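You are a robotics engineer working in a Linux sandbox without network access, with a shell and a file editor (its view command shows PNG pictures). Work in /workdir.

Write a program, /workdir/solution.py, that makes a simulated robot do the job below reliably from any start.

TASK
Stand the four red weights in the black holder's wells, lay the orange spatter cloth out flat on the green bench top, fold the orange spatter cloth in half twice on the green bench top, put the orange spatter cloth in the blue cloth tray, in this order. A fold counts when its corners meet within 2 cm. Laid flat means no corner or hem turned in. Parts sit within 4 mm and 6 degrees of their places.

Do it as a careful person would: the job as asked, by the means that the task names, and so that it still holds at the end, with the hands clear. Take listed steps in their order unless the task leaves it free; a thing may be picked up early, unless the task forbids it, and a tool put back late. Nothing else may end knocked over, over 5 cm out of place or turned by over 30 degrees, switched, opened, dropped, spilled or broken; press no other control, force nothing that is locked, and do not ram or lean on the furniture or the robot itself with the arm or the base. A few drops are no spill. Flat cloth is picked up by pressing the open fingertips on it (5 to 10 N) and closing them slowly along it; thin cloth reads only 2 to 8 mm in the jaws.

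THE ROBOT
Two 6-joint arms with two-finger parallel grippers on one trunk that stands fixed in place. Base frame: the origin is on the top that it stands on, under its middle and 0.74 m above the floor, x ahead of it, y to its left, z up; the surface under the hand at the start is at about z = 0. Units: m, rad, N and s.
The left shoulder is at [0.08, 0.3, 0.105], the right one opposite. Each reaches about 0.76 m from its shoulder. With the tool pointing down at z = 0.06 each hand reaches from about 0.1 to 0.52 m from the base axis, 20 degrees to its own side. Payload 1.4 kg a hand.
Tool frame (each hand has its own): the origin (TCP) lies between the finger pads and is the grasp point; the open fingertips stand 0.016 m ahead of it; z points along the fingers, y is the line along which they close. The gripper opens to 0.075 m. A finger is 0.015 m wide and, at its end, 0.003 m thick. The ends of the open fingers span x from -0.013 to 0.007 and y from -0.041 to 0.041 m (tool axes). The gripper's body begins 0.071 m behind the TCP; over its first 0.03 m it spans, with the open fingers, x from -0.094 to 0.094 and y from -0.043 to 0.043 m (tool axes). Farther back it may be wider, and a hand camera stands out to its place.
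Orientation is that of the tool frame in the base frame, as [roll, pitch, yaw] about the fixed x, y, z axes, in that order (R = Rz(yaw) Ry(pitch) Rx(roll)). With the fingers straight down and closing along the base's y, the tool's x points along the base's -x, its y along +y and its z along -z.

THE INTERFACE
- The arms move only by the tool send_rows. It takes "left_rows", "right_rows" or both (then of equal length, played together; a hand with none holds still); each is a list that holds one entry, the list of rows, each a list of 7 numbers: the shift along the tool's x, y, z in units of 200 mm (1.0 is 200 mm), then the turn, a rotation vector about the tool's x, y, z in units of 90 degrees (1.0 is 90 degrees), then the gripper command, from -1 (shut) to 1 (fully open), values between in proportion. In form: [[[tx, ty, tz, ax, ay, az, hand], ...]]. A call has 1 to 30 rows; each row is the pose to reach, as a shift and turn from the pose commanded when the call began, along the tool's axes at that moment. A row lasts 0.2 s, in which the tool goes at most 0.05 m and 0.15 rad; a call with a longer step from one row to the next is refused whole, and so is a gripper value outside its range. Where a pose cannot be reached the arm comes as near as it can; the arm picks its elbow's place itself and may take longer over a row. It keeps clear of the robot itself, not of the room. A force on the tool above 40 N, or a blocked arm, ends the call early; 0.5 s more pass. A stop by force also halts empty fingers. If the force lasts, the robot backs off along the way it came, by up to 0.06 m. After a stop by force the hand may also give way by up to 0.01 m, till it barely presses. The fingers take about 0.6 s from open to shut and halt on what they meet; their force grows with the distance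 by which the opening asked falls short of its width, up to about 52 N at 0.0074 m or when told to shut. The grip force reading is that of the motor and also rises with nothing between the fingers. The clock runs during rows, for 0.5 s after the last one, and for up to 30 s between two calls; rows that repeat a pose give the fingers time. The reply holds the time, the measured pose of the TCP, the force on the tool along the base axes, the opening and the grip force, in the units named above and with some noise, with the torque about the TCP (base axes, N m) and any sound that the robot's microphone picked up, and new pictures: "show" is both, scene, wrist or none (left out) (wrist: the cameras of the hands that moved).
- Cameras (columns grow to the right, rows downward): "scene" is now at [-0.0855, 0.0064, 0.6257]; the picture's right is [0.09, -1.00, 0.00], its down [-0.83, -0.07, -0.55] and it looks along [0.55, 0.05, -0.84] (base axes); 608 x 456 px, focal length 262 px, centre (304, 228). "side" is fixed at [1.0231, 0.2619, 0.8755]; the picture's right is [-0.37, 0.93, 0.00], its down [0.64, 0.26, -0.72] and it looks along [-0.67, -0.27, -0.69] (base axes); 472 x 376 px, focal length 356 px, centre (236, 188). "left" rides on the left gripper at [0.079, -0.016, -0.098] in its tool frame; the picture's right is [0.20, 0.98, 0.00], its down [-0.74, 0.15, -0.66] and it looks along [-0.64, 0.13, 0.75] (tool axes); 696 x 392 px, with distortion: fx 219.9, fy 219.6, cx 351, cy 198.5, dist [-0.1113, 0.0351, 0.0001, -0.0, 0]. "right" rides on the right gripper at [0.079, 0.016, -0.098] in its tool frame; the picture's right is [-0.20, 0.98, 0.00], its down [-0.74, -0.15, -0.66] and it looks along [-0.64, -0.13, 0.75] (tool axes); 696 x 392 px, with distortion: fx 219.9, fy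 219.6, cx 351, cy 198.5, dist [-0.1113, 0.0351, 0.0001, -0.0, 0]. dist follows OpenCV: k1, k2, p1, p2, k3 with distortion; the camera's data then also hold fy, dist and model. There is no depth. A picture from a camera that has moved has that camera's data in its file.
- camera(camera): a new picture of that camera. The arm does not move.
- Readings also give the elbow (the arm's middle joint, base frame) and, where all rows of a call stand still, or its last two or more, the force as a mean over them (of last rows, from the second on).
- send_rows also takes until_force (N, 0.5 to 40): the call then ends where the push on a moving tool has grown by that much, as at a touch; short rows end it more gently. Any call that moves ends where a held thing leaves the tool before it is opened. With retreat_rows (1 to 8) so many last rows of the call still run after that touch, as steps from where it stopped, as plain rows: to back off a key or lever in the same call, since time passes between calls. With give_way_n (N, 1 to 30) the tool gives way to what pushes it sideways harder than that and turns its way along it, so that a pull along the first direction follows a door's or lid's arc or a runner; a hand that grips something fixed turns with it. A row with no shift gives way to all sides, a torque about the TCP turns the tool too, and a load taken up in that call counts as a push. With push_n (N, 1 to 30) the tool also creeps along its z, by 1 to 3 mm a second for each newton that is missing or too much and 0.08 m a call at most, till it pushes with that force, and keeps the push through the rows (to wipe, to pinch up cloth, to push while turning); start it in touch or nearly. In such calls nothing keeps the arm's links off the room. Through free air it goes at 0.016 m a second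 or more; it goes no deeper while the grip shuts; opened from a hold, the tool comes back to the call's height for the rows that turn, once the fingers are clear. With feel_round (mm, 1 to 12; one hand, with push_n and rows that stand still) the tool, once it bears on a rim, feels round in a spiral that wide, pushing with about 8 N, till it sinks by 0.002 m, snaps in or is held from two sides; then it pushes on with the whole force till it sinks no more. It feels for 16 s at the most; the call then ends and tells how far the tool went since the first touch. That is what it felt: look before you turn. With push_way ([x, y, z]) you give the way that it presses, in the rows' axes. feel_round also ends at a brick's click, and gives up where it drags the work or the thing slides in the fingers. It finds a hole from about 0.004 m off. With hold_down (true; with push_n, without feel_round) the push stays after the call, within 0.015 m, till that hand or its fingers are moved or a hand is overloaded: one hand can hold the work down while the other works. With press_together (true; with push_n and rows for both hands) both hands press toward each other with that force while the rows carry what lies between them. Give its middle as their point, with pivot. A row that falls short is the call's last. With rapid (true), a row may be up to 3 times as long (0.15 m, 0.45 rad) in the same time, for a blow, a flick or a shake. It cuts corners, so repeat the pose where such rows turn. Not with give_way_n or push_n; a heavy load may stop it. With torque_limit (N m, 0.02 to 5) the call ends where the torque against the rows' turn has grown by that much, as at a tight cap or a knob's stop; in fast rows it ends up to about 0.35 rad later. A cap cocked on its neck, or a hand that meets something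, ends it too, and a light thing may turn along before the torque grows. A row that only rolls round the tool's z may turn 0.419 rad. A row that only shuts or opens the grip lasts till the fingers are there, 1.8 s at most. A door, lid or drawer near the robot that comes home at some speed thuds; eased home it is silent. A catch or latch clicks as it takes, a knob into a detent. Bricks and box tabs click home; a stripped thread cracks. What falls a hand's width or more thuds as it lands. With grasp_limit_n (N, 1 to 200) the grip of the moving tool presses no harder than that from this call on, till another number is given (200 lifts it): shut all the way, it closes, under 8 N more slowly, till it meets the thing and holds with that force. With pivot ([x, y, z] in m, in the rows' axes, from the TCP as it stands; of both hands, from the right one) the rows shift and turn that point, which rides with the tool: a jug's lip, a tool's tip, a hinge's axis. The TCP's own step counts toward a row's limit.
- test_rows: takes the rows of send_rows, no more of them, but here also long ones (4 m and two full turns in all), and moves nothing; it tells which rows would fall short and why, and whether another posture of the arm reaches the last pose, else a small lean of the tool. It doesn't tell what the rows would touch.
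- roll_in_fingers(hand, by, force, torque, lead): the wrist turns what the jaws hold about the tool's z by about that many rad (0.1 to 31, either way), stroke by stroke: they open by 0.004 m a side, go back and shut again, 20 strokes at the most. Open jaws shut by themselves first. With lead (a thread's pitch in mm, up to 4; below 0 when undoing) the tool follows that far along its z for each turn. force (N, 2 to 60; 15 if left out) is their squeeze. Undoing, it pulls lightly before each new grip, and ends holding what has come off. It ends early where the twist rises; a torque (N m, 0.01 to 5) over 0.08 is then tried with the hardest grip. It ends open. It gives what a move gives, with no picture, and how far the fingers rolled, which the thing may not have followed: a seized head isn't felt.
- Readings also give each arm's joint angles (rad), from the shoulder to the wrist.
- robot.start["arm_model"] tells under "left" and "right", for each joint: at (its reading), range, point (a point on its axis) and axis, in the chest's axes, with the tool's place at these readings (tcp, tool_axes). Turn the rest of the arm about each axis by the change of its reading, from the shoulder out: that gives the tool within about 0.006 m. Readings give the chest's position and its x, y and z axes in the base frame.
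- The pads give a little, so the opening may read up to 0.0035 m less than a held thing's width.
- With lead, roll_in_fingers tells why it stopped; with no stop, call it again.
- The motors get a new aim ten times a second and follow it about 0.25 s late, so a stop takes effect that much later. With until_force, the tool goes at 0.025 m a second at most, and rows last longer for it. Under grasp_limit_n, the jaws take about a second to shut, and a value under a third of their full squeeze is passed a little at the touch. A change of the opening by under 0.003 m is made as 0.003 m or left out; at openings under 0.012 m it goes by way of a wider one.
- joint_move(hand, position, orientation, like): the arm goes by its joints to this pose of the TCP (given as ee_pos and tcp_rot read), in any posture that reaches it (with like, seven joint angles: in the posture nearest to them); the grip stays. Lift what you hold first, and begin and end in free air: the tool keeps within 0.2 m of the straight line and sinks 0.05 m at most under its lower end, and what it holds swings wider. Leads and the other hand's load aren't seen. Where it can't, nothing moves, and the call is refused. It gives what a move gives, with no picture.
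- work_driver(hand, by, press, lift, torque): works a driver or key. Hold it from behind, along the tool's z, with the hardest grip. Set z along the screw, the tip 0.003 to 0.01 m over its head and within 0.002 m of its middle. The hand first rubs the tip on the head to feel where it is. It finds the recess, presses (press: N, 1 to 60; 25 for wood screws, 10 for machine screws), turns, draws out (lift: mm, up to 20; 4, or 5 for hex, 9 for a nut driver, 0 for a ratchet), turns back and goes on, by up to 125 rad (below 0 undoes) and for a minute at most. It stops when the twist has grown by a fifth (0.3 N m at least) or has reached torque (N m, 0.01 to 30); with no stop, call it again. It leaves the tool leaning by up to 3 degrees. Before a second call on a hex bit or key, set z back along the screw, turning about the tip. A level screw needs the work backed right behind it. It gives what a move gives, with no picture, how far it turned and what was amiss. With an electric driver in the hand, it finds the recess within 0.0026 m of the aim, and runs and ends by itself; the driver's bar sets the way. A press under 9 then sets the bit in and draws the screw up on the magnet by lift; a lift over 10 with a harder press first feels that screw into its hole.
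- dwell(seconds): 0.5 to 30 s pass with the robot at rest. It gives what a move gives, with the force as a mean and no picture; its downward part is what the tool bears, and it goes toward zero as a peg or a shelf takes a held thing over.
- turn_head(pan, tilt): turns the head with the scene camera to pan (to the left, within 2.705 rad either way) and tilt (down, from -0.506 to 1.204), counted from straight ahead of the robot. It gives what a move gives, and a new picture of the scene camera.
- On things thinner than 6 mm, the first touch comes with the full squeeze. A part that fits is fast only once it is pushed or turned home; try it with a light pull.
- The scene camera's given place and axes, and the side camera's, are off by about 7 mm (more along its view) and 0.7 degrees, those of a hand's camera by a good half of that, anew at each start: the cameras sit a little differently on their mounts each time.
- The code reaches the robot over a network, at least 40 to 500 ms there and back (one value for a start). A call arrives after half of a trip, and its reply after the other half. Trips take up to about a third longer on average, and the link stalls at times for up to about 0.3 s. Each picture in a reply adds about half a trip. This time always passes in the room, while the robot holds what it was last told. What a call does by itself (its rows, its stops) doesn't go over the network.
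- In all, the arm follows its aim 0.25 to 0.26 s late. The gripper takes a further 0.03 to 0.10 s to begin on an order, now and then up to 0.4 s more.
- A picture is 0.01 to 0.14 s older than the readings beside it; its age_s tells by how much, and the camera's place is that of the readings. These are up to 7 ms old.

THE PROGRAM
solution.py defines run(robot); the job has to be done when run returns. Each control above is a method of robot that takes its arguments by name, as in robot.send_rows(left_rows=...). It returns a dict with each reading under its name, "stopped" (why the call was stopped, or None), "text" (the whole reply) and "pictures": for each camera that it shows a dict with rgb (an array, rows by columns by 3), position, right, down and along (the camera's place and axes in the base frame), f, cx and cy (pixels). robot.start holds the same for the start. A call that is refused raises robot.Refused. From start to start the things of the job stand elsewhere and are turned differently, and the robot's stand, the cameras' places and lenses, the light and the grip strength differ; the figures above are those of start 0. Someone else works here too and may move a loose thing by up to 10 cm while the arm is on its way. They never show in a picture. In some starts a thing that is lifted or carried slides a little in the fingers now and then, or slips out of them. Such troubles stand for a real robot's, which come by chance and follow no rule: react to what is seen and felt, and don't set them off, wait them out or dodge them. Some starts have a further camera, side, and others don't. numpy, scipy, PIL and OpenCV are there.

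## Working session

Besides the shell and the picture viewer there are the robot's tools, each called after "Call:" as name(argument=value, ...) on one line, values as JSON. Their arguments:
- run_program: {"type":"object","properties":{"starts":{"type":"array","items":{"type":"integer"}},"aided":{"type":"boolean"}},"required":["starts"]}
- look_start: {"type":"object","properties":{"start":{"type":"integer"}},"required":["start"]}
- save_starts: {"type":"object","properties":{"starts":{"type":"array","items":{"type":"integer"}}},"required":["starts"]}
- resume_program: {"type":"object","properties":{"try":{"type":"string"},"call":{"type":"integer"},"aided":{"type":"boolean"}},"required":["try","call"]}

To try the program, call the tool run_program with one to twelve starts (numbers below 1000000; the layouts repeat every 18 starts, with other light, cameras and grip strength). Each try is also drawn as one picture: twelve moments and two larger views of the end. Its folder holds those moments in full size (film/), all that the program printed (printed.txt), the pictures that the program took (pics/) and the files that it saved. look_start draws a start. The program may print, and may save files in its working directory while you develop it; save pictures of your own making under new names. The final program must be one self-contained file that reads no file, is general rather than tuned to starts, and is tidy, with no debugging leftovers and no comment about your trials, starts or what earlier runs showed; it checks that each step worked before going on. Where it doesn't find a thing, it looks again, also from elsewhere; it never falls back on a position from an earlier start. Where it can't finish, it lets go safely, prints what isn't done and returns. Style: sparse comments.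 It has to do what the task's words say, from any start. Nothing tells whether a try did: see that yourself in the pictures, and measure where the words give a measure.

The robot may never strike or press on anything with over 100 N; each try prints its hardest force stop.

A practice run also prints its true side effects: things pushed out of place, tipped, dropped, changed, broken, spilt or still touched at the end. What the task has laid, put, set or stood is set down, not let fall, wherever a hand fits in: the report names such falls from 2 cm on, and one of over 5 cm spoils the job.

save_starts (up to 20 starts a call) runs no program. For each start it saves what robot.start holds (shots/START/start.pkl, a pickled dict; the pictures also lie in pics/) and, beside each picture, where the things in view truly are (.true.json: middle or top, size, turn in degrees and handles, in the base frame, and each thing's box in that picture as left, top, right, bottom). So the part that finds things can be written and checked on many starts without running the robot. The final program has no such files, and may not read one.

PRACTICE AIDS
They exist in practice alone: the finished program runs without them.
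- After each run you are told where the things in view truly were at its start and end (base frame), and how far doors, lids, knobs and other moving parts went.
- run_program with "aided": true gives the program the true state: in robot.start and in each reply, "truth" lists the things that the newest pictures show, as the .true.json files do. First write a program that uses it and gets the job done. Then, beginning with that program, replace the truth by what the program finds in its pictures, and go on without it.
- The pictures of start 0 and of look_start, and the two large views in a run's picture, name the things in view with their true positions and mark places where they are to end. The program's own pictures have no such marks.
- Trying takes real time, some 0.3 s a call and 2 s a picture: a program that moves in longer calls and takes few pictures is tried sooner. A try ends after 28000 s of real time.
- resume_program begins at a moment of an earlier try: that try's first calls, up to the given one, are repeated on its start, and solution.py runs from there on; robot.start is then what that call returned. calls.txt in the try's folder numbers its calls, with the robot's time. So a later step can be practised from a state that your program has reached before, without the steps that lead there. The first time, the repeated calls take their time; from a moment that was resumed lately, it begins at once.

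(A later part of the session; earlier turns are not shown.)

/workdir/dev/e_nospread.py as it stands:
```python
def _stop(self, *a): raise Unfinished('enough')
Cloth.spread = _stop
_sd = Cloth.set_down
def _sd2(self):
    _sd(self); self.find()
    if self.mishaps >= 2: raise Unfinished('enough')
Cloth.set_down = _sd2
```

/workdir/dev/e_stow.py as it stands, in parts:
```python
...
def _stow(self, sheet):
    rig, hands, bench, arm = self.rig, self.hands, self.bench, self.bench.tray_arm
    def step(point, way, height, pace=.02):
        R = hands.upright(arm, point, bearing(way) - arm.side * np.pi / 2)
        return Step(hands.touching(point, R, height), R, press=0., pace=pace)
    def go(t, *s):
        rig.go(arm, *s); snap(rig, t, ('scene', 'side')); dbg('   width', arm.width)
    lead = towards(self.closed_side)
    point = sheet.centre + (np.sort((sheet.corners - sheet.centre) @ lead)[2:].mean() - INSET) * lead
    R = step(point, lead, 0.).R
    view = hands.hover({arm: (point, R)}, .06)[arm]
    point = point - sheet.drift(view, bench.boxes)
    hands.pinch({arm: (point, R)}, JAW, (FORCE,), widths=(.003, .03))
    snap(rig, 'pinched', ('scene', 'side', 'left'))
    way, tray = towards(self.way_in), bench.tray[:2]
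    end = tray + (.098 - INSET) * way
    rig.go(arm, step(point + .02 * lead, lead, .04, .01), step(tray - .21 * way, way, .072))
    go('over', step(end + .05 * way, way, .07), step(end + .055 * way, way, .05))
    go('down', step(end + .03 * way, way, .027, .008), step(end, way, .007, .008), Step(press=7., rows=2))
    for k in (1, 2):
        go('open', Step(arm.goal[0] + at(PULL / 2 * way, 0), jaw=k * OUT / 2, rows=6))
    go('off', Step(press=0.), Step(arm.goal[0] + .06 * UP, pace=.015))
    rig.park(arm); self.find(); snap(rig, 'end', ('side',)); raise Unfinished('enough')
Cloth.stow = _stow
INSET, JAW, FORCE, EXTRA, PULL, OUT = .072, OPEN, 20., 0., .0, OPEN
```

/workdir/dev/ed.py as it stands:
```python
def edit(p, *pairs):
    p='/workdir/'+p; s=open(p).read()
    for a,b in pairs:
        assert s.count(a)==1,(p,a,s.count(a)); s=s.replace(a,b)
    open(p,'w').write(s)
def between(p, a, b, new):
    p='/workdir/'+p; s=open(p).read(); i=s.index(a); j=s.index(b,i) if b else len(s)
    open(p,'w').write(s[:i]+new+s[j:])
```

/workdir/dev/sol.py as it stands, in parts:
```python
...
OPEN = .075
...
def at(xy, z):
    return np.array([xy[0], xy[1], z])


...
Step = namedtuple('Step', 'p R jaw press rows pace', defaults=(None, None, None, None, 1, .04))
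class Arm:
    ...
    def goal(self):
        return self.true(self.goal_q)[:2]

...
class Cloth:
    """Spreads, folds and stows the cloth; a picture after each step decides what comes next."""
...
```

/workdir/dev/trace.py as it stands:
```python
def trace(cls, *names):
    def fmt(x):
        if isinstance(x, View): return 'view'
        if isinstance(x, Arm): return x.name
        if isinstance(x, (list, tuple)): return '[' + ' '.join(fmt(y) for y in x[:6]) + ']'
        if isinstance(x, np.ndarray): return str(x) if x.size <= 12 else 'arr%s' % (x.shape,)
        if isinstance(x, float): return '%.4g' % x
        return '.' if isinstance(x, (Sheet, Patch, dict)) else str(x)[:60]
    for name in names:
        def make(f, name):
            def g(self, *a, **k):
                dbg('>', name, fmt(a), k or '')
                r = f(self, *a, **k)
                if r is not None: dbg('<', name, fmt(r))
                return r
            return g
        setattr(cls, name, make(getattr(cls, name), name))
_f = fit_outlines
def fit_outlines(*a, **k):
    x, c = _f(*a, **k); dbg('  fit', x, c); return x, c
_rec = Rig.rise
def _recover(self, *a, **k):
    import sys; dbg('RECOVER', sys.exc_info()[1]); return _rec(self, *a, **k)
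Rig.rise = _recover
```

```bash
cd /workdir; grep -v "fit \|stops so far" runs/047_start140/dbg.txt | cut -c1-200 | head -32; cd dev; python3 t_zoom.py 047_start140:167:296::scene,side
```

```text
[165 0]    true resumed [[0.163, -0.031, 0.001], [0.16, -0.012, 0.002], [0.164, -0.032, 0.009], [0.169, -0.032, 0.003]]
[166 0]    TRUE [[0.163, -0.031, 0.001], [0.16, -0.012, 0.002], [0.164, -0.032, 0.009], [0.169, -0.032, 0.003]] 0.25 gaps [ 6  8  8 19 22 22]
[166 0]    SHEET c [0.2897 0.0437] yaw -0.27 d [0.224  0.2138] w [0.1975 0.2163] flaw 0.0098 area 0.260
[166 0] > line_up [.] 
[166 0] < line_up False
[167 426]    DRIFT [-0.0093 -0.0062] cloth only [-0.0018 -0.0057] hand [0.2962 0.0719 0.08  ]
[167 426]    PINCH left [0.3075 0.0801] head -0.27 z [ 0.  0. -1.] [0.182 0.174 0.182 0.178]
[169 430]    PRESSED left miss [2.4 0.1] aim shift [0. 0.]
[170 437] STOPPED stopped in row 6 (left hand): the held thing left the tool; the commanded pose is now the measured one
[170 437] !! Stopped stopped in row 6 (left hand): the held thing left the tool; the commanded pose is now the measured one
[173 442]    held [('left', 0.0085)]
[176 442]    true pinched [[0.167, -0.016, 0.002], [0.164, 0.002, 0.003], [0.175, -0.007, 0.021], [0.174, -0.016, 0.004]] 0.21
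[180 449]    true over [[0.227, 0.337, 0.008], [0.227, 0.341, 0.006], [0.229, 0.363, 0.015], [0.235, 0.345, 0.009]] 0.18
[180 449]    width 0.0085
[181 453] SHORT left goal [0.3418 0.36   0.023 ] is [0.3485 0.373  0.0308]
[183 453]    true down [[0.218, 0.33, 0.008], [0.218, 0.334, 0.006], [0.22, 0.35, 0.015], [0.226, 0.335, 0.009]] 0.17
[183 453]    width 0.0097
[186 455]    true open [[0.217, 0.331, 0.007], [0.218, 0.335, 0.005], [0.218, 0.351, 0.014], [0.224, 0.335, 0.009]] 0.17
[186 455]    width 0.0375
[189 458]    true open [[0.223, 0.339, 0.006], [0.224, 0.343, 0.005], [0.215, 0.33, 0.013], [0.226, 0.342, 0.008]] 0.17
[189 458]    width 0.0743
[192 460]    true off [[0.223, 0.34, 0.006], [0.223, 0.344, 0.005], [0.213, 0.33, 0.01], [0.225, 0.343, 0.008]] 0.18
[192 460]    width 0.0747
[195 466]    TRUE [[0.223, 0.34, 0.006], [0.223, 0.344, 0.005], [0.213, 0.33, 0.01], [0.225, 0.343, 0.008]] 0.18 gaps [ 4  4  4 15 18 18]
[196 466]    true end [[0.223, 0.34, 0.006], [0.223, 0.344, 0.005], [0.213, 0.33, 0.01], [0.225, 0.343, 0.008]] 0.18
[196 466] Traceback (most recent call last):
  File "solution.py", line 1760, in g
    f(robot)
    ~^^^^^^^
  File "solution.py", line 1917, in _resumed_run
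    cloth.put_away(); print('Done.')
    ~~~~~~~~~~~~~~^^
```

View /workdir/view/a.png

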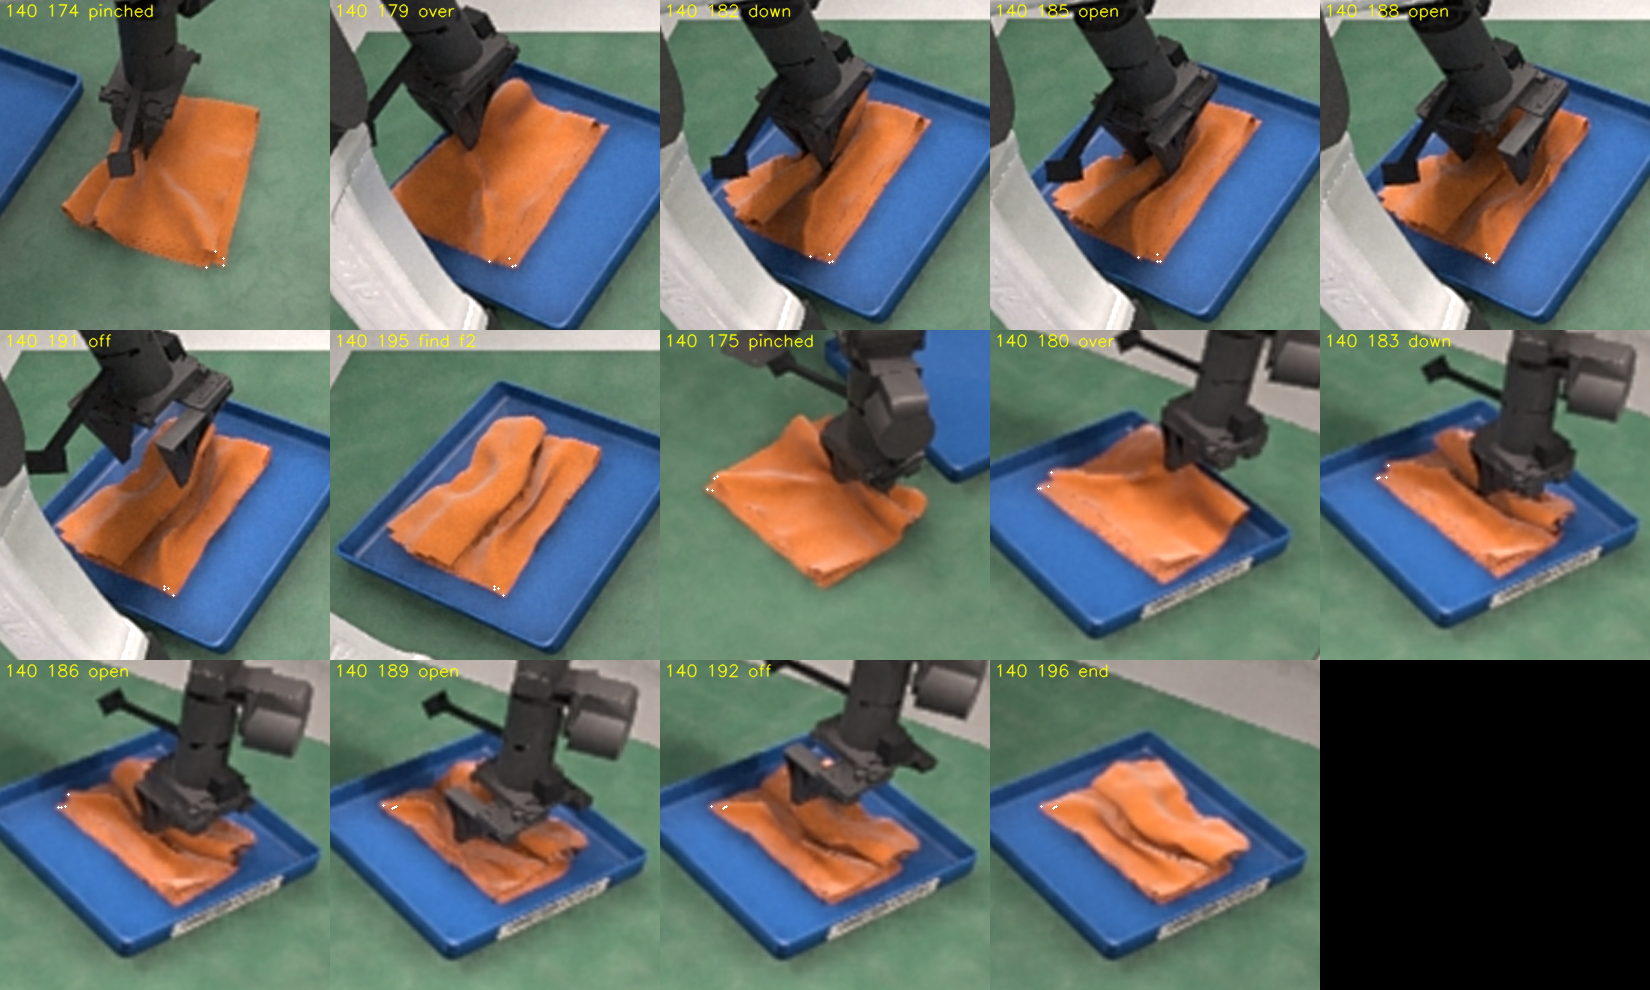

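```bash
cd /workdir/dev; cat > /tmp/p.py <<'E'
from ed import *
between('dev/e_stow.py',"    end = tray","    go('off'",'''    rig.go(arm, step(point + .02 * lead, lead, .04, .01), step(tray - .19 * way, way, .09))
    go('over', step(tray - .045 * way, way, .085), step(tray - .04 * way, way, .045))
    go('down', step(tray - .07 * way, way, .009, .006), Step(press=7., rows=2))
    go('open', Step(arm.goal[0] + at(.036 * way, 0), jaw=OUT, rows=10))
    go('pull', step(tray + (.1 - INSET) * way, way, .009, .008)._replace(press=5.), Step(rows=2))
''')
edit('dev/e_stow.py',(".072, OPEN, 20., 0., .0, OPEN",".065, OPEN, 20., 0., .0, OPEN"))
E
PYTHONPATH=. python3 /tmp/p.py; cat >> e_stow.py <<'E'
_ci = Cloth.__init__
def _ci2(self, *a): _ci(self, *a); self.closed_side = 1.3
Cloth.__init__ = _ci2
E
python3 resume.py 046_start140 164 dev/trace.py dev/e_all.py dev/e_nospread.py dev/e_stow.py
```

```text
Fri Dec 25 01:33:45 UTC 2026
```

Call:
resume_program(try="046_start140", call=164, aided=true)

```text
start 140: the program ran to its end; ended at 463 s after 32 calls; force stops 0; side effects: none; picture: runs/048_start140/film.png
truly, at the start (base frame, m): red cloth weight middle [0.466, -0.497, 0.023], turned 104.0 degrees; red cloth weight middle [0.528, -0.299, 0.023], turned -54.0 degrees; red cloth weight middle [0.432, -0.321, 0.023], turned -13.0 degrees; red cloth weight middle [0.485, -0.419, 0.023], turned -151.0 degrees; orange spatter cloth middle [0.367, -0.03, 0.025], its own corners [[0.417, -0.158, 0.001], [0.452, -0.02, 0.001], [0.21, 0.03, 0.003], [0.397, -0.139, 0.027]], 17% lying open; green bench top top [0.235, -0.05, 0.0], turned 90.0 degrees; cloth tray top [0.33, 0.337, 0.004], turned 67.0 degrees; blue cloth tray middle [0.33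, 0.337, 0.015], turned 67.0 degrees
truly, at the end (base frame, m): red cloth weight middle [0.346, -0.447, 0.028], turned 103.0 degrees; red cloth weight middle [0.346, -0.374, 0.028], turned -68.0 degrees; red cloth weight middle [0.272, -0.446, 0.028], turned -44.0 degrees; red cloth weight middle [0.272, -0.373, 0.028], turned -155.0 degrees; orange spatter cloth middle [0.347, 0.378, 0.015], its own corners [[0.235, 0.355, 0.007], [0.231, 0.35, 0.006], [0.235, 0.356, 0.017], [0.24, 0.355, 0.009]], 16% lying open; green bench top top [0.235, -0.05, 0.0], turned 90.0 degrees; cloth tray top [0.33, 0.337, 0.004], turned 67.0 degrees; blue cloth tray middle [0.33, 0.337, 0.015], turned 67.0 degrees
rn g(self, *a, **k)
                             ~^^^^^^^^^^^^^^^
  File "solution.py", line 1384, in advance
    self.stow(sheet)
    ~~~~~~~~~^^^^^^^
  File "solution.py", line 1948, in _stow
    rig.park(arm); self.find(); snap(rig, 'end', ('side',)); raise Unfinished('enough')
                                                             ^^^^^^^^^^^^^^^^^^^^^^^^^^
<run_path>.Unfinished: enough
```

```bash
cd /workdir; grep -v "fit \|stops so far" runs/048_start140/dbg.txt | cut -c1-200 | head -26; cd dev; python3 t_zoom.py 048_start140:167:296::scene,side
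```

```text
[165 0]    true resumed [[0.163, -0.031, 0.001], [0.16, -0.012, 0.002], [0.164, -0.032, 0.009], [0.169, -0.032, 0.003]]
[166 0]    TRUE [[0.163, -0.031, 0.001], [0.16, -0.012, 0.002], [0.164, -0.032, 0.009], [0.169, -0.032, 0.003]] 0.25 gaps [ 6  8  8 19 22 22]
[166 0]    SHEET c [0.2897 0.0434] yaw -0.28 d [0.2239 0.2136] w [0.1968 0.2164] flaw 0.0098 area 0.260
[166 0] > line_up [.] 
[166 0] < line_up False
[167 426]    DRIFT [-0.0061 -0.0076] cloth only [ 0.0028 -0.0057] hand [0.2983 0.0782 0.0792]
[167 426]    PINCH left [0.3062 0.0878] head -0.28 z [ 0.  0. -1.] [0.186 0.177 0.186 0.182]
[169 429]    PRESSED left miss [2.6 0.4] aim shift [0. 0.]
[170 433] STOPPED stopped in row 8 (left hand): the held thing left the tool; the commanded pose is now the measured one
[170 433] !! Stopped stopped in row 8 (left hand): the held thing left the tool; the commanded pose is now the measured one
[173 438]    held [('left', 0.0069)]
[176 438]    true pinched [[0.171, -0.005, 0.001], [0.169, 0.014, 0.002], [0.174, -0.006, 0.009], [0.178, -0.006, 0.003]] 0.2
[180 444]    true over [[0.192, 0.251, 0.03], [0.189, 0.25, 0.031], [0.193, 0.254, 0.038], [0.196, 0.251, 0.031]] 0.15
[180 444]    width 0.0069
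[183 448]    true down [[0.192, 0.251, 0.03], [0.189, 0.25, 0.03], [0.194, 0.256, 0.038], [0.196, 0.251, 0.03]] 0.13
[183 448]    width 0.0071
[186 451]    true open [[0.209, 0.292, 0.007], [0.205, 0.287, 0.006], [0.209, 0.293, 0.017], [0.214, 0.292, 0.009]] 0.15
[186 451]    width 0.0747
[189 454]    true pull [[0.234, 0.354, 0.007], [0.23, 0.349, 0.006], [0.235, 0.355, 0.017], [0.24, 0.354, 0.009]] 0.15
[189 454]    width 0.0747
[192 457]    true off [[0.235, 0.355, 0.007], [0.231, 0.35, 0.006], [0.235, 0.356, 0.017], [0.24, 0.355, 0.009]] 0.16
[192 457]    width 0.075
[195 462]    TRUE [[0.235, 0.355, 0.007], [0.231, 0.35, 0.006], [0.235, 0.356, 0.017], [0.24, 0.355, 0.009]] 0.16 gaps [ 5  6  9 10 11 13]
[196 462]    true end [[0.235, 0.355, 0.007], [0.231, 0.35, 0.006], [0.235, 0.356, 0.017], [0.24, 0.355, 0.009]] 0.16
[196 462] Traceback (most recent call last):
  File "solution.py", line 1760, in g
```

View /workdir/view/a.png

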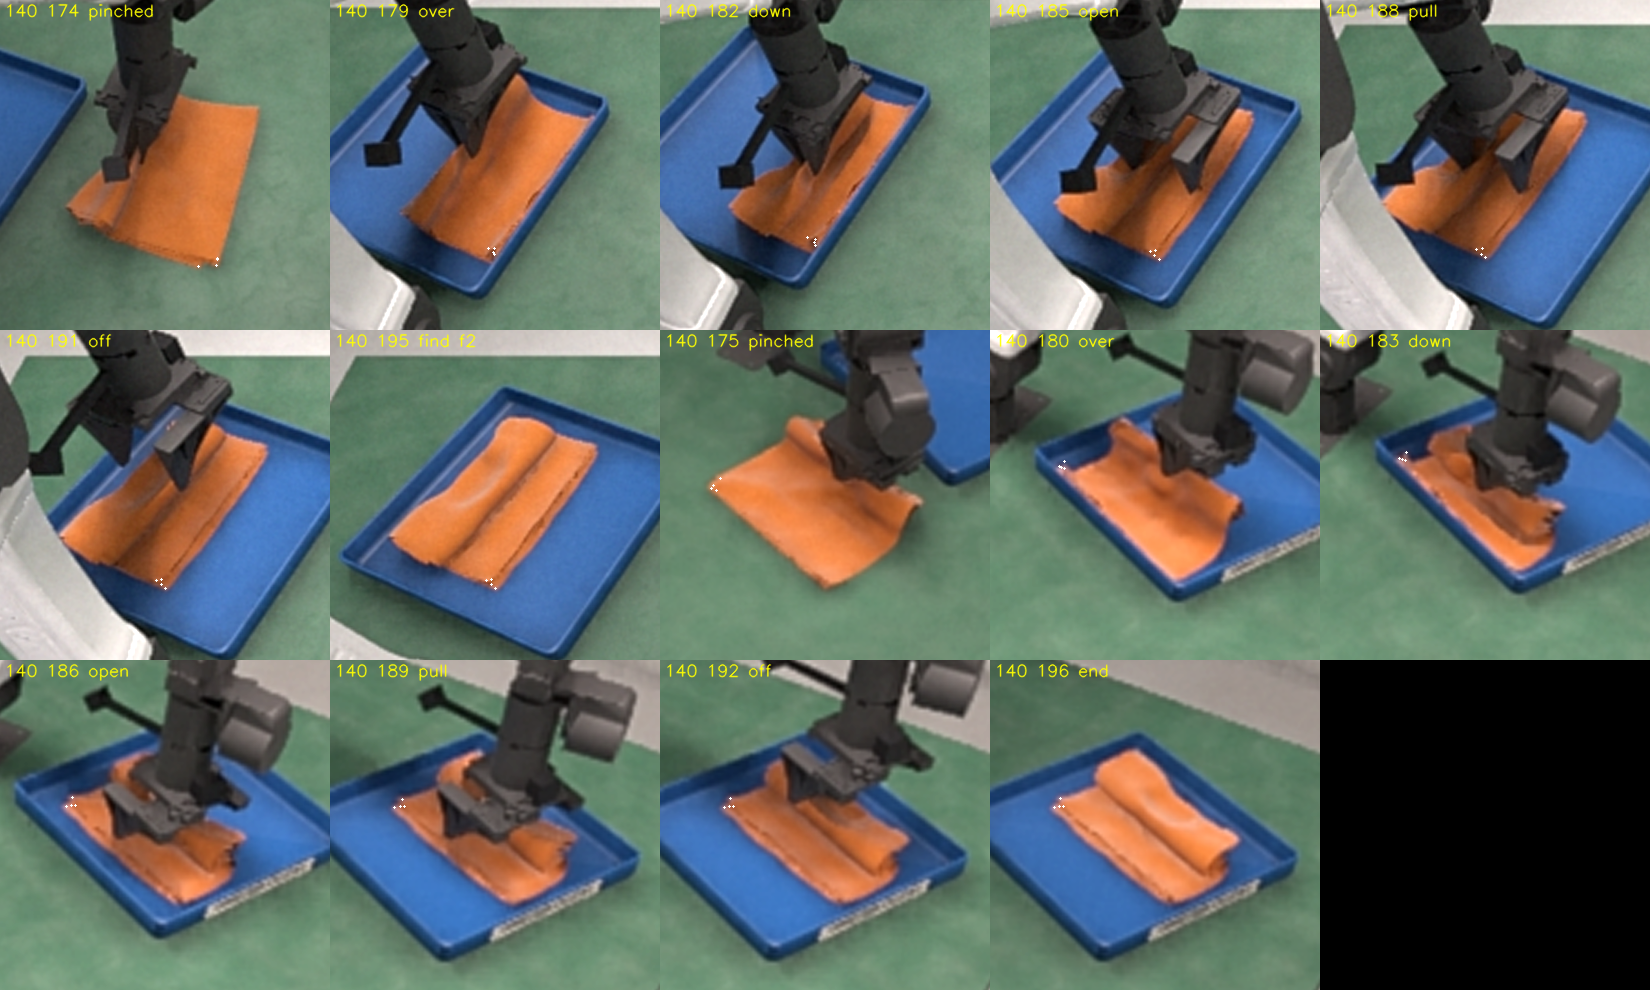

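```bash
cd /workdir; wc -l src/*.py; cat src/6_cloth.py
```

```text
  356 src/1_core.py
  256 src/2_vision.py
   78 src/2_vision_cloth.py
  160 src/3_setup.py
  284 src/4_weights.py
  184 src/5_hands.py
  385 src/6_cloth.py
   22 src/7_main.py
 1725 total


# ---------------------------------------------------------------- the cloth

HALF, NEARLY_OPEN = CLOTH_SIDE / 2, .55 * CLOTH_SIDE ** 2
WHOLE_RANGE = CLOTH_SIDE - .016, CLOTH_SIDE + .018
FOLDED_RANGE, PACKET_RANGE = (HALF - .035, HALF + .012), (HALF - .04, HALF + .025)
ONE_RIDGE = .0028  # a pinch that is thicker holds more than one layer

Grip = namedtuple('Grip', 'cost tip inward offset axes')


class Cloth:
    """Spreads, folds and stows the cloth; a picture after each step decides what comes next."""

    def __init__(self, rig, bench):
        self.rig, self.bench, self.hands = rig, bench, Hands(rig)
        self.folds = 0
        self.hem_tries = self.shifts = self.turned_corners = self.mishaps = 0
        self.missed, self.closed_side = [], np.pi

    def put_away(self):
        for _ in range(40):
            self.rig.park(*self.rig.arms)
            view, patch = self.find()
            sheet = Sheet(view, patch)
            if self.folds == 2 and self.is_stowed(patch, sheet):
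                return
            try:
                self.advance(patch, sheet)
                self.mishaps = 0
            except Stopped:
                self.mishaps += 1
                self.set_down()
        raise Unfinished('the cloth does not lie folded twice in the tray')

    def find(self):
        for heading in (None, 1., 1.9):
            if heading:
                self.rig.park(*self.rig.arms, heading=heading)
            view = self.bench.survey()
            for arm in self.rig.arms:
                arm.obstacles = self.bench.obstacles
            patch = Patch(view)
            if patch.area > .004:
                return view, patch
        raise Unfinished('the cloth is not to be seen on the bench')

    def is_stowed(self, patch, sheet):
        return outside(self.bench.tray, TRAY.top[0], patch.rim).max() < .004 and sheet.measures(PACKET_RANGE, PACKET_RANGE, .02)

    def advance(self, patch, sheet):
        if self.mishaps >= 4:
            self.folds = self.shifts = self.mishaps = 0
            self.spread(patch)
        elif sheet.measures(WHOLE_RANGE, WHOLE_RANGE, .016):
            self.folds = 0
            if not self.shift(sheet) and not self.fold(sheet):
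                self.spread(patch)
        elif self.folds and sheet.is_about(FOLDED_RANGE, WHOLE_RANGE, .018):
            self.folds = 1
            if not self.turn_strip(sheet):
                self.fold(sheet)
        elif self.folds == 2 and sheet.measures(FOLDED_RANGE, FOLDED_RANGE, .022):
            if not self.line_up(sheet):
                self.stow(sheet)
        elif self.overhangs(patch) and self.shifts < 2:
            self.shifts += 1
            self.draw_back(patch)
        else:
            self.folds = self.shifts = 0
            self.spread(patch)

    def set_down(self):
        """After a mishap, lays what is still held back on the bench."""
        rig, hands = self.rig, self.hands
        held = [arm for arm in rig.arms if hands.holds(arm)]
        aloft = any(arm.pose[0][2] > .07 or arm.pose[0][0] > self.bench.edge for arm in held)
        keeper = max(held, key=lambda arm: -abs(arm.base[1] - self.place[1])) if aloft else None
        others = [arm for arm in rig.arms if arm is not keeper]
        rig.rise(*others)
        if keeper:
            rig.park(*others)
            hands.roll[keeper] = np.clip(-keeper.q[5] * keeper.axes[5] @ keeper.tcp_axes[:, 2], -1.6, 1.6)
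            try:
                hands.carry({keeper: (at(self.place + [.08, 0], .42), None)},
                            {keeper: (np.array([.24, self.place[1] + .04 * keeper.side, .035]), None)}, pace=.03)
                hands.let_go(keeper)
            except Stopped:
                rig.rise(keeper)
        rig.park(*rig.arms)

    @property
    def place(self):
        """Where the middle of the flat cloth belongs."""
        return np.array([self.bench.edge - HALF - .025, np.clip(0., *self.bench.lane(HALF + .035))])

    def shift(self, sheet):
        """Slides the flat cloth to its place, unless it is there or will not come nearer."""
        off = norm(sheet.corners - square(self.place, 0., CLOTH_SIDE)).max()
        tight = self.bench.room(sheet.corners) < 0 or sheet.corners[:, 0].max() > self.bench.edge - .004
        if off < (.02 if tight else .045) or self.shifts >= 2:
            self.shifts = 0
            return False
        self.shifts += 1
        self.draw(at(sheet.centre, sheet.yaw), at(self.place, 0.))
        return True

    def draw(self, pose, goal):
        """Both hands press on near the hem that goes first."""
        way = 1 if goal[0] > pose[0] + .01 else -1
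        spots = np.array([(way * (HALF - inset), aside) for inset in (.05, .075, .1, .13) for aside in (.11, .06, .16)])
        self.hands.slide({arm: self.hands.stroke(arm, np.array([pose, goal]), spots * [1, arm.side]) for arm in self.rig.arms})

    # -------- spreading

    def spread(self, patch):
        """Two neighbouring corners come by way of two opposite ones: the lowest point of a hanging cloth is a corner."""
        hands, (x, y) = self.hands, self.place
        hem = self.hem_corners(patch) if self.hem_tries < 3 else None
        self.hem_tries = self.hem_tries + 1 if hem else 0
        if hem:
            self.take(hem)
        else:
            arm = self.take_tip(patch)
            for _ in range(4):
                self.take_far_end(arm)
                span = hands.stretch(x, y, .34)
                if span > 1.16 * CLOTH_SIDE:
                    break
                hands.let_go(arm)
                self.rig.park(arm)
                arm = self.rig.other(arm)
            else:
                raise Stopped('opposite corners were not found')
            self.take_apex(min(span - .005, .495))
        span = hands.stretch(x - .02, y, .42)
        if not .72 * CLOTH_SIDE < span < 1.07 * CLOTH_SIDE:
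            raise Stopped('these are not neighbouring corners')
        self.lay_out(span - .005)

    def grip_near(self, arm, tip, inward, flat):
        """The best pinch at a tip. A flat corner creases best alongside a hem; after a miss the other way is tried."""
        misses = sum(norm(tip - other) < .03 for other in self.missed)
        flat, deeper, options = flat != misses % 2, .005 * min(3, misses), []
        for twist in np.pi * arm.side * np.array((.25, .75) if flat else (0., 1.)):
            ridge = np.sign(np.cos(twist)) * towards(bearing(inward) + twist)
            offset = (.041 + deeper) * inward - .012 * ridge if flat else (.035 + deeper) * inward
            cost, axes = self.hands.stance(arm, tip + offset, bearing(inward) + twist, .15 if flat else .6)
            fingers = tip + offset + np.outer([-.03, 0, .03], across(ridge))
            walls = min(outside(self.bench.holder, HOLDER.top[0], fingers).min(), self.bench.edge + .005 - fingers[:, 0].max(),
                        np.abs(outside(self.bench.tray, TRAY.top[0] - .006, fingers)).min())
            options.append(Grip(cost + 3 * (walls < .004) + 2 * misses, tip, inward, offset, axes))
        return min(options, key=lambda grip: grip.cost)

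    def hem_corners(self, patch):
        """The far corners of a cloth that lies nearly open, or else its near ones."""
        options = []
        for ahead in (1, -1) if patch.area > NEARLY_OPEN else ():
            tips = {arm: patch.rim[np.argmax(patch.rim @ [ahead, arm.side])] for arm in self.rig.arms}
            span = norm(np.subtract(*tips.values()))
            if -.025 < span - CLOTH_SIDE < .03:
                grips = {arm: self.grip_near(arm, tip, patch.inward(tip), True) for arm, tip in tips.items()}
                liking = ahead * (-1 if self.hem_tries == 2 else 1)
                options.append((20 * abs(span - CLOTH_SIDE) - liking + sum(grip.cost for grip in grips.values()), grips))
        cost, grips = min(options, key=lambda option: option[0], default=(np.inf, None))
        return grips if cost < 3.5 else None

    def take_tip(self, patch):
        middle = patch.points.mean(0)
        tips = sorted(((fill - 2 * norm(tip - middle), tip, patch.inward(tip)) for tip, fill in patch.tips()),
                      key=lambda option: option[0])[:5] + [(1., middle, towards(0.))]
        options = [(rank + .08 * (arm is self.bench.holder_arm), arm, self.grip_near(arm, tip, inward, patch.area > NEARLY_OPEN))
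                   for rank, tip, inward in tips for arm in self.rig.arms]
        _, arm, grip = min(options, key=lambda option: option[0] + .15 * option[2].cost)
        self.take({arm: grip})
        return arm

    def take(self, grips, jaw=.04, thickest=.02):
        """Pinches just inside each tip, as the hand's own picture shows it."""
        hands = self.hands
        self.missed += [grip.tip for grip in grips.values()]
        if any(grip.axes is None for grip in grips.values()):
            raise Stopped('out of reach')
        poses = {arm: (grip.tip + grip.offset, grip.axes) for arm, grip in grips.items()}
        for arm, view in hands.hover(poses).items():
            grip = grips[arm]
            patch = Patch(view, grip.tip, (.11, .11))
            if not len(patch.points) or norm(patch.points - poses[arm][0]).min() > .02:
                raise Stopped('the cloth is not where it was')
            tips = [tip for tip, _ in patch.tips() if norm(tip - grip.tip) < .03 and patch.inward(tip) @ grip.inward > .5]
            if tips:
                tip = min(tips, key=lambda tip: norm(tip - grip.tip))
                change = bearing(patch.inward(tip)) - bearing(grip.inward)
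                poses[arm] = tip + turn(UP * change)[:2, :2] @ grip.offset, grip.axes
            hands.twist[arm] = bearing(-grip.axes[:, 0]) - bearing(grip.inward)
        hands.pinch(poses, jaw, widths=(.0003, thickest))
        del self.missed[-len(grips):]

    def take_second(self, arm, tip, patch, flat, *pinch):
        """Takes a tip while the other hand holds on; tells whether that worked."""
        rig = self.rig
        try:
            self.take({arm: self.grip_near(arm, tip, patch.inward(tip), flat)}, *pinch)
            return True
        except Stopped:
            self.hands.confirm([rig.other(arm)])
            if arm.adrift or arm.goal[0][2] < .1:
                rig.rise(arm)
                rig.park(arm)
            return False

    def take_far_end(self, arm):
        """Lets the cloth hang from one hand and draws it out along the bench; the other hand takes its end."""
        hands, length = self.hands, .55
        x = self.bench.edge - .04 * (arm is self.bench.tray_arm)
        top = np.array([x - .17, np.clip(self.place[1], -.04, .07) - .1 * arm.side, .52])
        hands.carry({arm: (at(.7 * arm.goal[0] + .3 * top, .22), None)})
        for attempt in range(4):
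            end = np.array([x - .08, top[1] + .95 * length * arm.side, .33 * length])
            hands.carry({arm: (top, None)}, rest=4)
            hands.carry({arm: (at(top, .93 * length), None)}, {arm: (end, -arm.side * np.pi / 2)}, rest=1)
            patch = Patch(self.rig.look())
            rim = patch.rim[(end[1] - patch.rim[:, 1]) * arm.side > .18]
            if len(rim):
                tip = rim[np.argmax(norm(rim - end[:2]))]
                if self.take_second(self.rig.other(arm), tip, patch, attempt % 2):
                    return
            length = np.clip(norm(at(tip, 0) - end) if len(rim) else 0., .34, .55)
        raise Stopped('no second corner could be taken')

    def take_apex(self, span):
        """Draws the doubled triangle in over the bench's edge; one hand lets go and takes the upper corner at its apex."""
        hands, edge, y = self.hands, self.bench.edge, self.place[1]
        arm = min(self.rig.arms, key=lambda arm: abs(arm.base[1] - y + .03))
        y = np.clip(y, -.1, .14) - .02 * arm.side
        hands.carry_both([(edge - .03, .33), (edge + .035, .28), (edge + .035, .19)], y, span, pace=.03, rest=2)
        hands.carry_both([(edge - .06, .12), (.25, .1)], y, span, pace=.03)
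        hands.carry({arm: (np.array([.23, y + .11 * arm.side, .04]), None)})
        hands.let_go(arm)
        self.rig.park(arm)
        for jaw in .04, .03, .024, .03:
            patch = Patch(self.rig.look())
            rim = patch.rim[(np.abs(patch.rim[:, 1] - y) < .2) & (norm(patch.rim - self.rig.other(arm).goal[0][:2]) > .22)]
            if len(rim) and self.take_second(arm, rim[np.argmax(rim[:, 0])], patch, True, jaw, ONE_RIDGE):
                return
        raise Stopped('the third corner could not be taken')

    def lay_out(self, span):
        """Swings the lower hem in and lays the cloth away from it, so that the held corners drop over the bench's edge."""
        hands, edge, y = self.hands, self.bench.edge, self.place[1]
        x = max(edge - .335, .24)
        swing = [(x + .08, .435), (x + .04, .44), (x, .44), (x, .41), (x + .02, .37)]
        for attempt in range(3):
            down = np.linspace((x + .05, .33), (edge - .01, .08), 11), np.linspace((edge, .065), (edge + .07 - .02 * attempt, .035), 4)
            hands.carry_both([(x + .12, .435)], y, span, .7, pace=.025, rest=4)
            hands.carry_both(np.vstack([swing, *down]), y, span, .7, pace=.06, rapid=True, rest=1)
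            patch = Patch(self.rig.look(), (edge - .25, y), (.24, .35))
            if patch.area > .25 * CLOTH_SIDE ** 2:
                hem = self.near_hem(patch, y)
                if hem.max() < edge - .285 or attempt and np.median(hem) < edge - .265 and patch.area > .5 * CLOTH_SIDE ** 2:
                    return hands.let_go(*self.rig.arms)
        raise Stopped('the cloth has not opened')

    @staticmethod
    def near_hem(patch, y):
        return np.array([patch.points[np.abs(patch.points[:, 1] - y - aside) < .004, 0].min(initial=1.)
                         for aside in np.linspace(-.12, .12, 13)])

    def overhangs(self, patch):
        at_edge = patch.rim[patch.rim[:, 0] > self.bench.edge - .008, 1]
        return patch.area > .4 * CLOTH_SIDE ** 2 and len(at_edge) > 0 and np.ptp(at_edge) > .2

    def draw_back(self, patch):
        y = np.percentile(patch.points[:, 1], [3, 97]).mean()
        self.draw(np.array([np.percentile(self.near_hem(patch, y), 70) + HALF, y, 0.]), at(self.place - [.015, 0], 0.))

    # -------- folding: lifted by its middle line, the cloth hangs with its corners together

    def fold(self, sheet):
        """Folds the cloth across its yaw, unless the hands' pictures show a corner turned in."""
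        hands, grips = self.hands, {}
        least = hands.least_lean(sheet.widths.mean())
        for arm in self.rig.arms:
            point = self.side_middle(arm, sheet)
            grips[arm] = point, hands.upright(arm, point, sheet.yaw - arm.side * np.pi / 2, least)
        views = hands.hover({arm: (point + [0, .012 * arm.side], R) for arm, (point, R) in grips.items()})
        for arm, (point, R) in grips.items():
            grips[arm] = point - [1.2, 1.] * sheet.drift(views[arm], self.bench.boxes), R
        if not self.folds and max(sheet.turned_in(views[arm], k + arm.side + 1)
                                  for arm in views for k in (0, 1)) > .0125 + .002 * self.turned_corners:
            self.turned_corners += 1
            return False
        hands.pinch(grips, OPEN, (15.,) if self.folds else (40.,), tries=3)
        left, right = (grips[arm][0] for arm in self.rig.arms)
        span, middle = norm(left - right) + .01, (left + right) / 2
        hands.together(hands.abreast(at(middle + [.02, 0], .12), sheet.yaw, span, 0., .02),
                       hands.abreast(at(middle + [.05, 0], .27), 0., span, .3))
        self.folds, self.closed_side = self.folds + 1, np.pi
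        self.lay_fold(span, middle[1])
        return True

    @staticmethod
    def side_middle(arm, sheet):
        right, left = sheet.corners[:2].mean(0), sheet.corners[2:].mean(0)
        middle, bow = (left, sheet.bows[2]) if arm.side > 0 else (right, sheet.bows[0])
        return middle + arm.side * (.018 - bow) * unit(right - left) - [.0025, 0]

    def lay_fold(self, span, y):
        """Draws the hanging halves in over the bench's edge, which keeps their hems from turning under."""
        hands, edge = self.hands, self.bench.edge

        def steps(*path):
            return [hands.abreast([edge + x, y, z], 0., span, tilt, pace) for x, z, tilt, pace in path]

        hands.together(*steps((-.075, .27, .5, .03), (.035, .25, .7, .03), (.04, .13, .7, .03)), rest=2)
        hands.together(*steps((-.025, .05, .7, .02), (-.115, .035, .6, .02), (-.235, .025, .5, .02), (-.265, .02, .5, .01)), rest=1)
        away = steps((-.295, .028, .5, .008), (-.295, .07, .5, .04))
        self.rig.move({arm: [Step(jaw=arm.width * 2.5 + .01), *(step[arm] for step in away)] for arm in self.rig.arms}, rest=0)

    def turn_strip(self, sheet):
        """Turns the strip lengthwise, unless it lies so; the hands then stand abreast for the second fold too."""
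        rig, hands, bench = self.rig, self.hands, self.bench
        axis = (sheet.yaw + np.pi / 2 * (sheet.widths[0] > sheet.depths[0])) % np.pi
        if np.sin(axis) < .2 + .1 * self.shifts and sheet.corners[:, 0].max() < bench.edge + .005 * self.shifts:
            self.shifts = 0
            return False
        self.shifts += 1
        options, shares = [], np.linspace(0, 1, 9)[:, None]
        for far, ahead, aside in itertools.product(rig.arms, (0., .03), (0., .025, -.025)):
            start = at(sheet.centre, axis - np.pi * (far is rig.right))
            goal = np.array([self.place[0], np.clip(-.05 * far.side, *bench.lane(HALF / 2 + .035)), 0.])
            path = start + shares * (goal - start) + np.sin(np.pi * shares) * [ahead, aside, 0]
            room = min(bench.room(cloth_outline(square(pose, pose[2], (CLOTH_SIDE, HALF)))[1][:, :2]) for pose in path[1:])
            options.append((abs(start[2]) + ahead + abs(aside) - 30 * min(room, .008) + 30 * goal[1] * far.side, far, path))
        for _, far, path in sorted(options, key=lambda option: option[0]):
            strokes = {far: hands.stroke(far, path, [(.12, 0.), (.1, 0.), (.08, 0.)]),
                       rig.other(far): hands.stroke(rig.other(far), path, [(-.13, 0.), (-.11, 0.), (-.09, 0.)], .4)}
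            if all(strokes.values()):
                break
        hands.slide(strokes)
        return True

    # -------- into the tray

    @property
    def way_in(self):
        return nearest_side(self.bench.tray[2], self.bench.tray_arm.side * np.pi / 2)

    def line_up(self, sheet):
        """Turns and slides the packet till its last fold faces the tray squarely, unless it does."""
        arm, way = self.bench.tray_arm, towards(self.way_in)
        self.closed_side = nearest_side(sheet.yaw, self.closed_side)
        angle = wrap(self.way_in - self.closed_side)
        goal = self.bench.tray[:2] - .3 * way
        goal[0] = np.clip(goal[0], .29, self.bench.edge - .15)
        if abs(angle) < .2 and abs((goal - sheet.centre) @ across(way)) < .05 or self.shifts >= 3:
            self.shifts = 0
            return False
        self.shifts += 1
        path = np.linspace(at(sheet.centre, 0.), at(goal, angle), 5)
        self.hands.slide({arm: self.hands.stroke(arm, path, [(0., 0.)])}, OPEN)
        self.closed_side += angle
        return True

    def stow(self, sheet):
        """Pinches all layers near the leading side, trails the packet over the rim and smooths the ridge out again."""
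        rig, hands, bench, arm = self.rig, self.hands, self.bench, self.bench.tray_arm

        def step(point, way, height, pace=.02):
            R = hands.upright(arm, point, bearing(way) - arm.side * np.pi / 2)
            return Step(hands.touching(point, R, height), R, press=0., pace=pace)

        lead = towards(self.closed_side)
        point = sheet.centre + (np.sort((sheet.corners - sheet.centre) @ lead)[2:].mean() - .062) * lead
        R = step(point, lead, 0.).R
        view = hands.hover({arm: (point, R)}, .06)[arm]
        point = point - sheet.drift(view, bench.boxes)
        hands.pinch({arm: (point, R)}, OPEN, (20.,), widths=(.005, .03))
        bench.survey()
        way, tray = towards(self.way_in), bench.tray[:2]
        rig.go(arm, step(point + .02 * lead, lead, .035, .01), step(tray - .21 * way, way, .062), step(tray - .03 * way, way, .06),
               step(tray + .04 * way, way, .04), step(tray + .03 * way, way, .005, .008), Step(press=7., rows=2))
        hands.confirm([arm])
        rig.go(arm, Step(arm.goal[0] + at(.018 * way, 0), jaw=OPEN, rows=8), Step(press=0.), Step(arm.goal[0] + at(.018 * way, .06), pace=.015))
```

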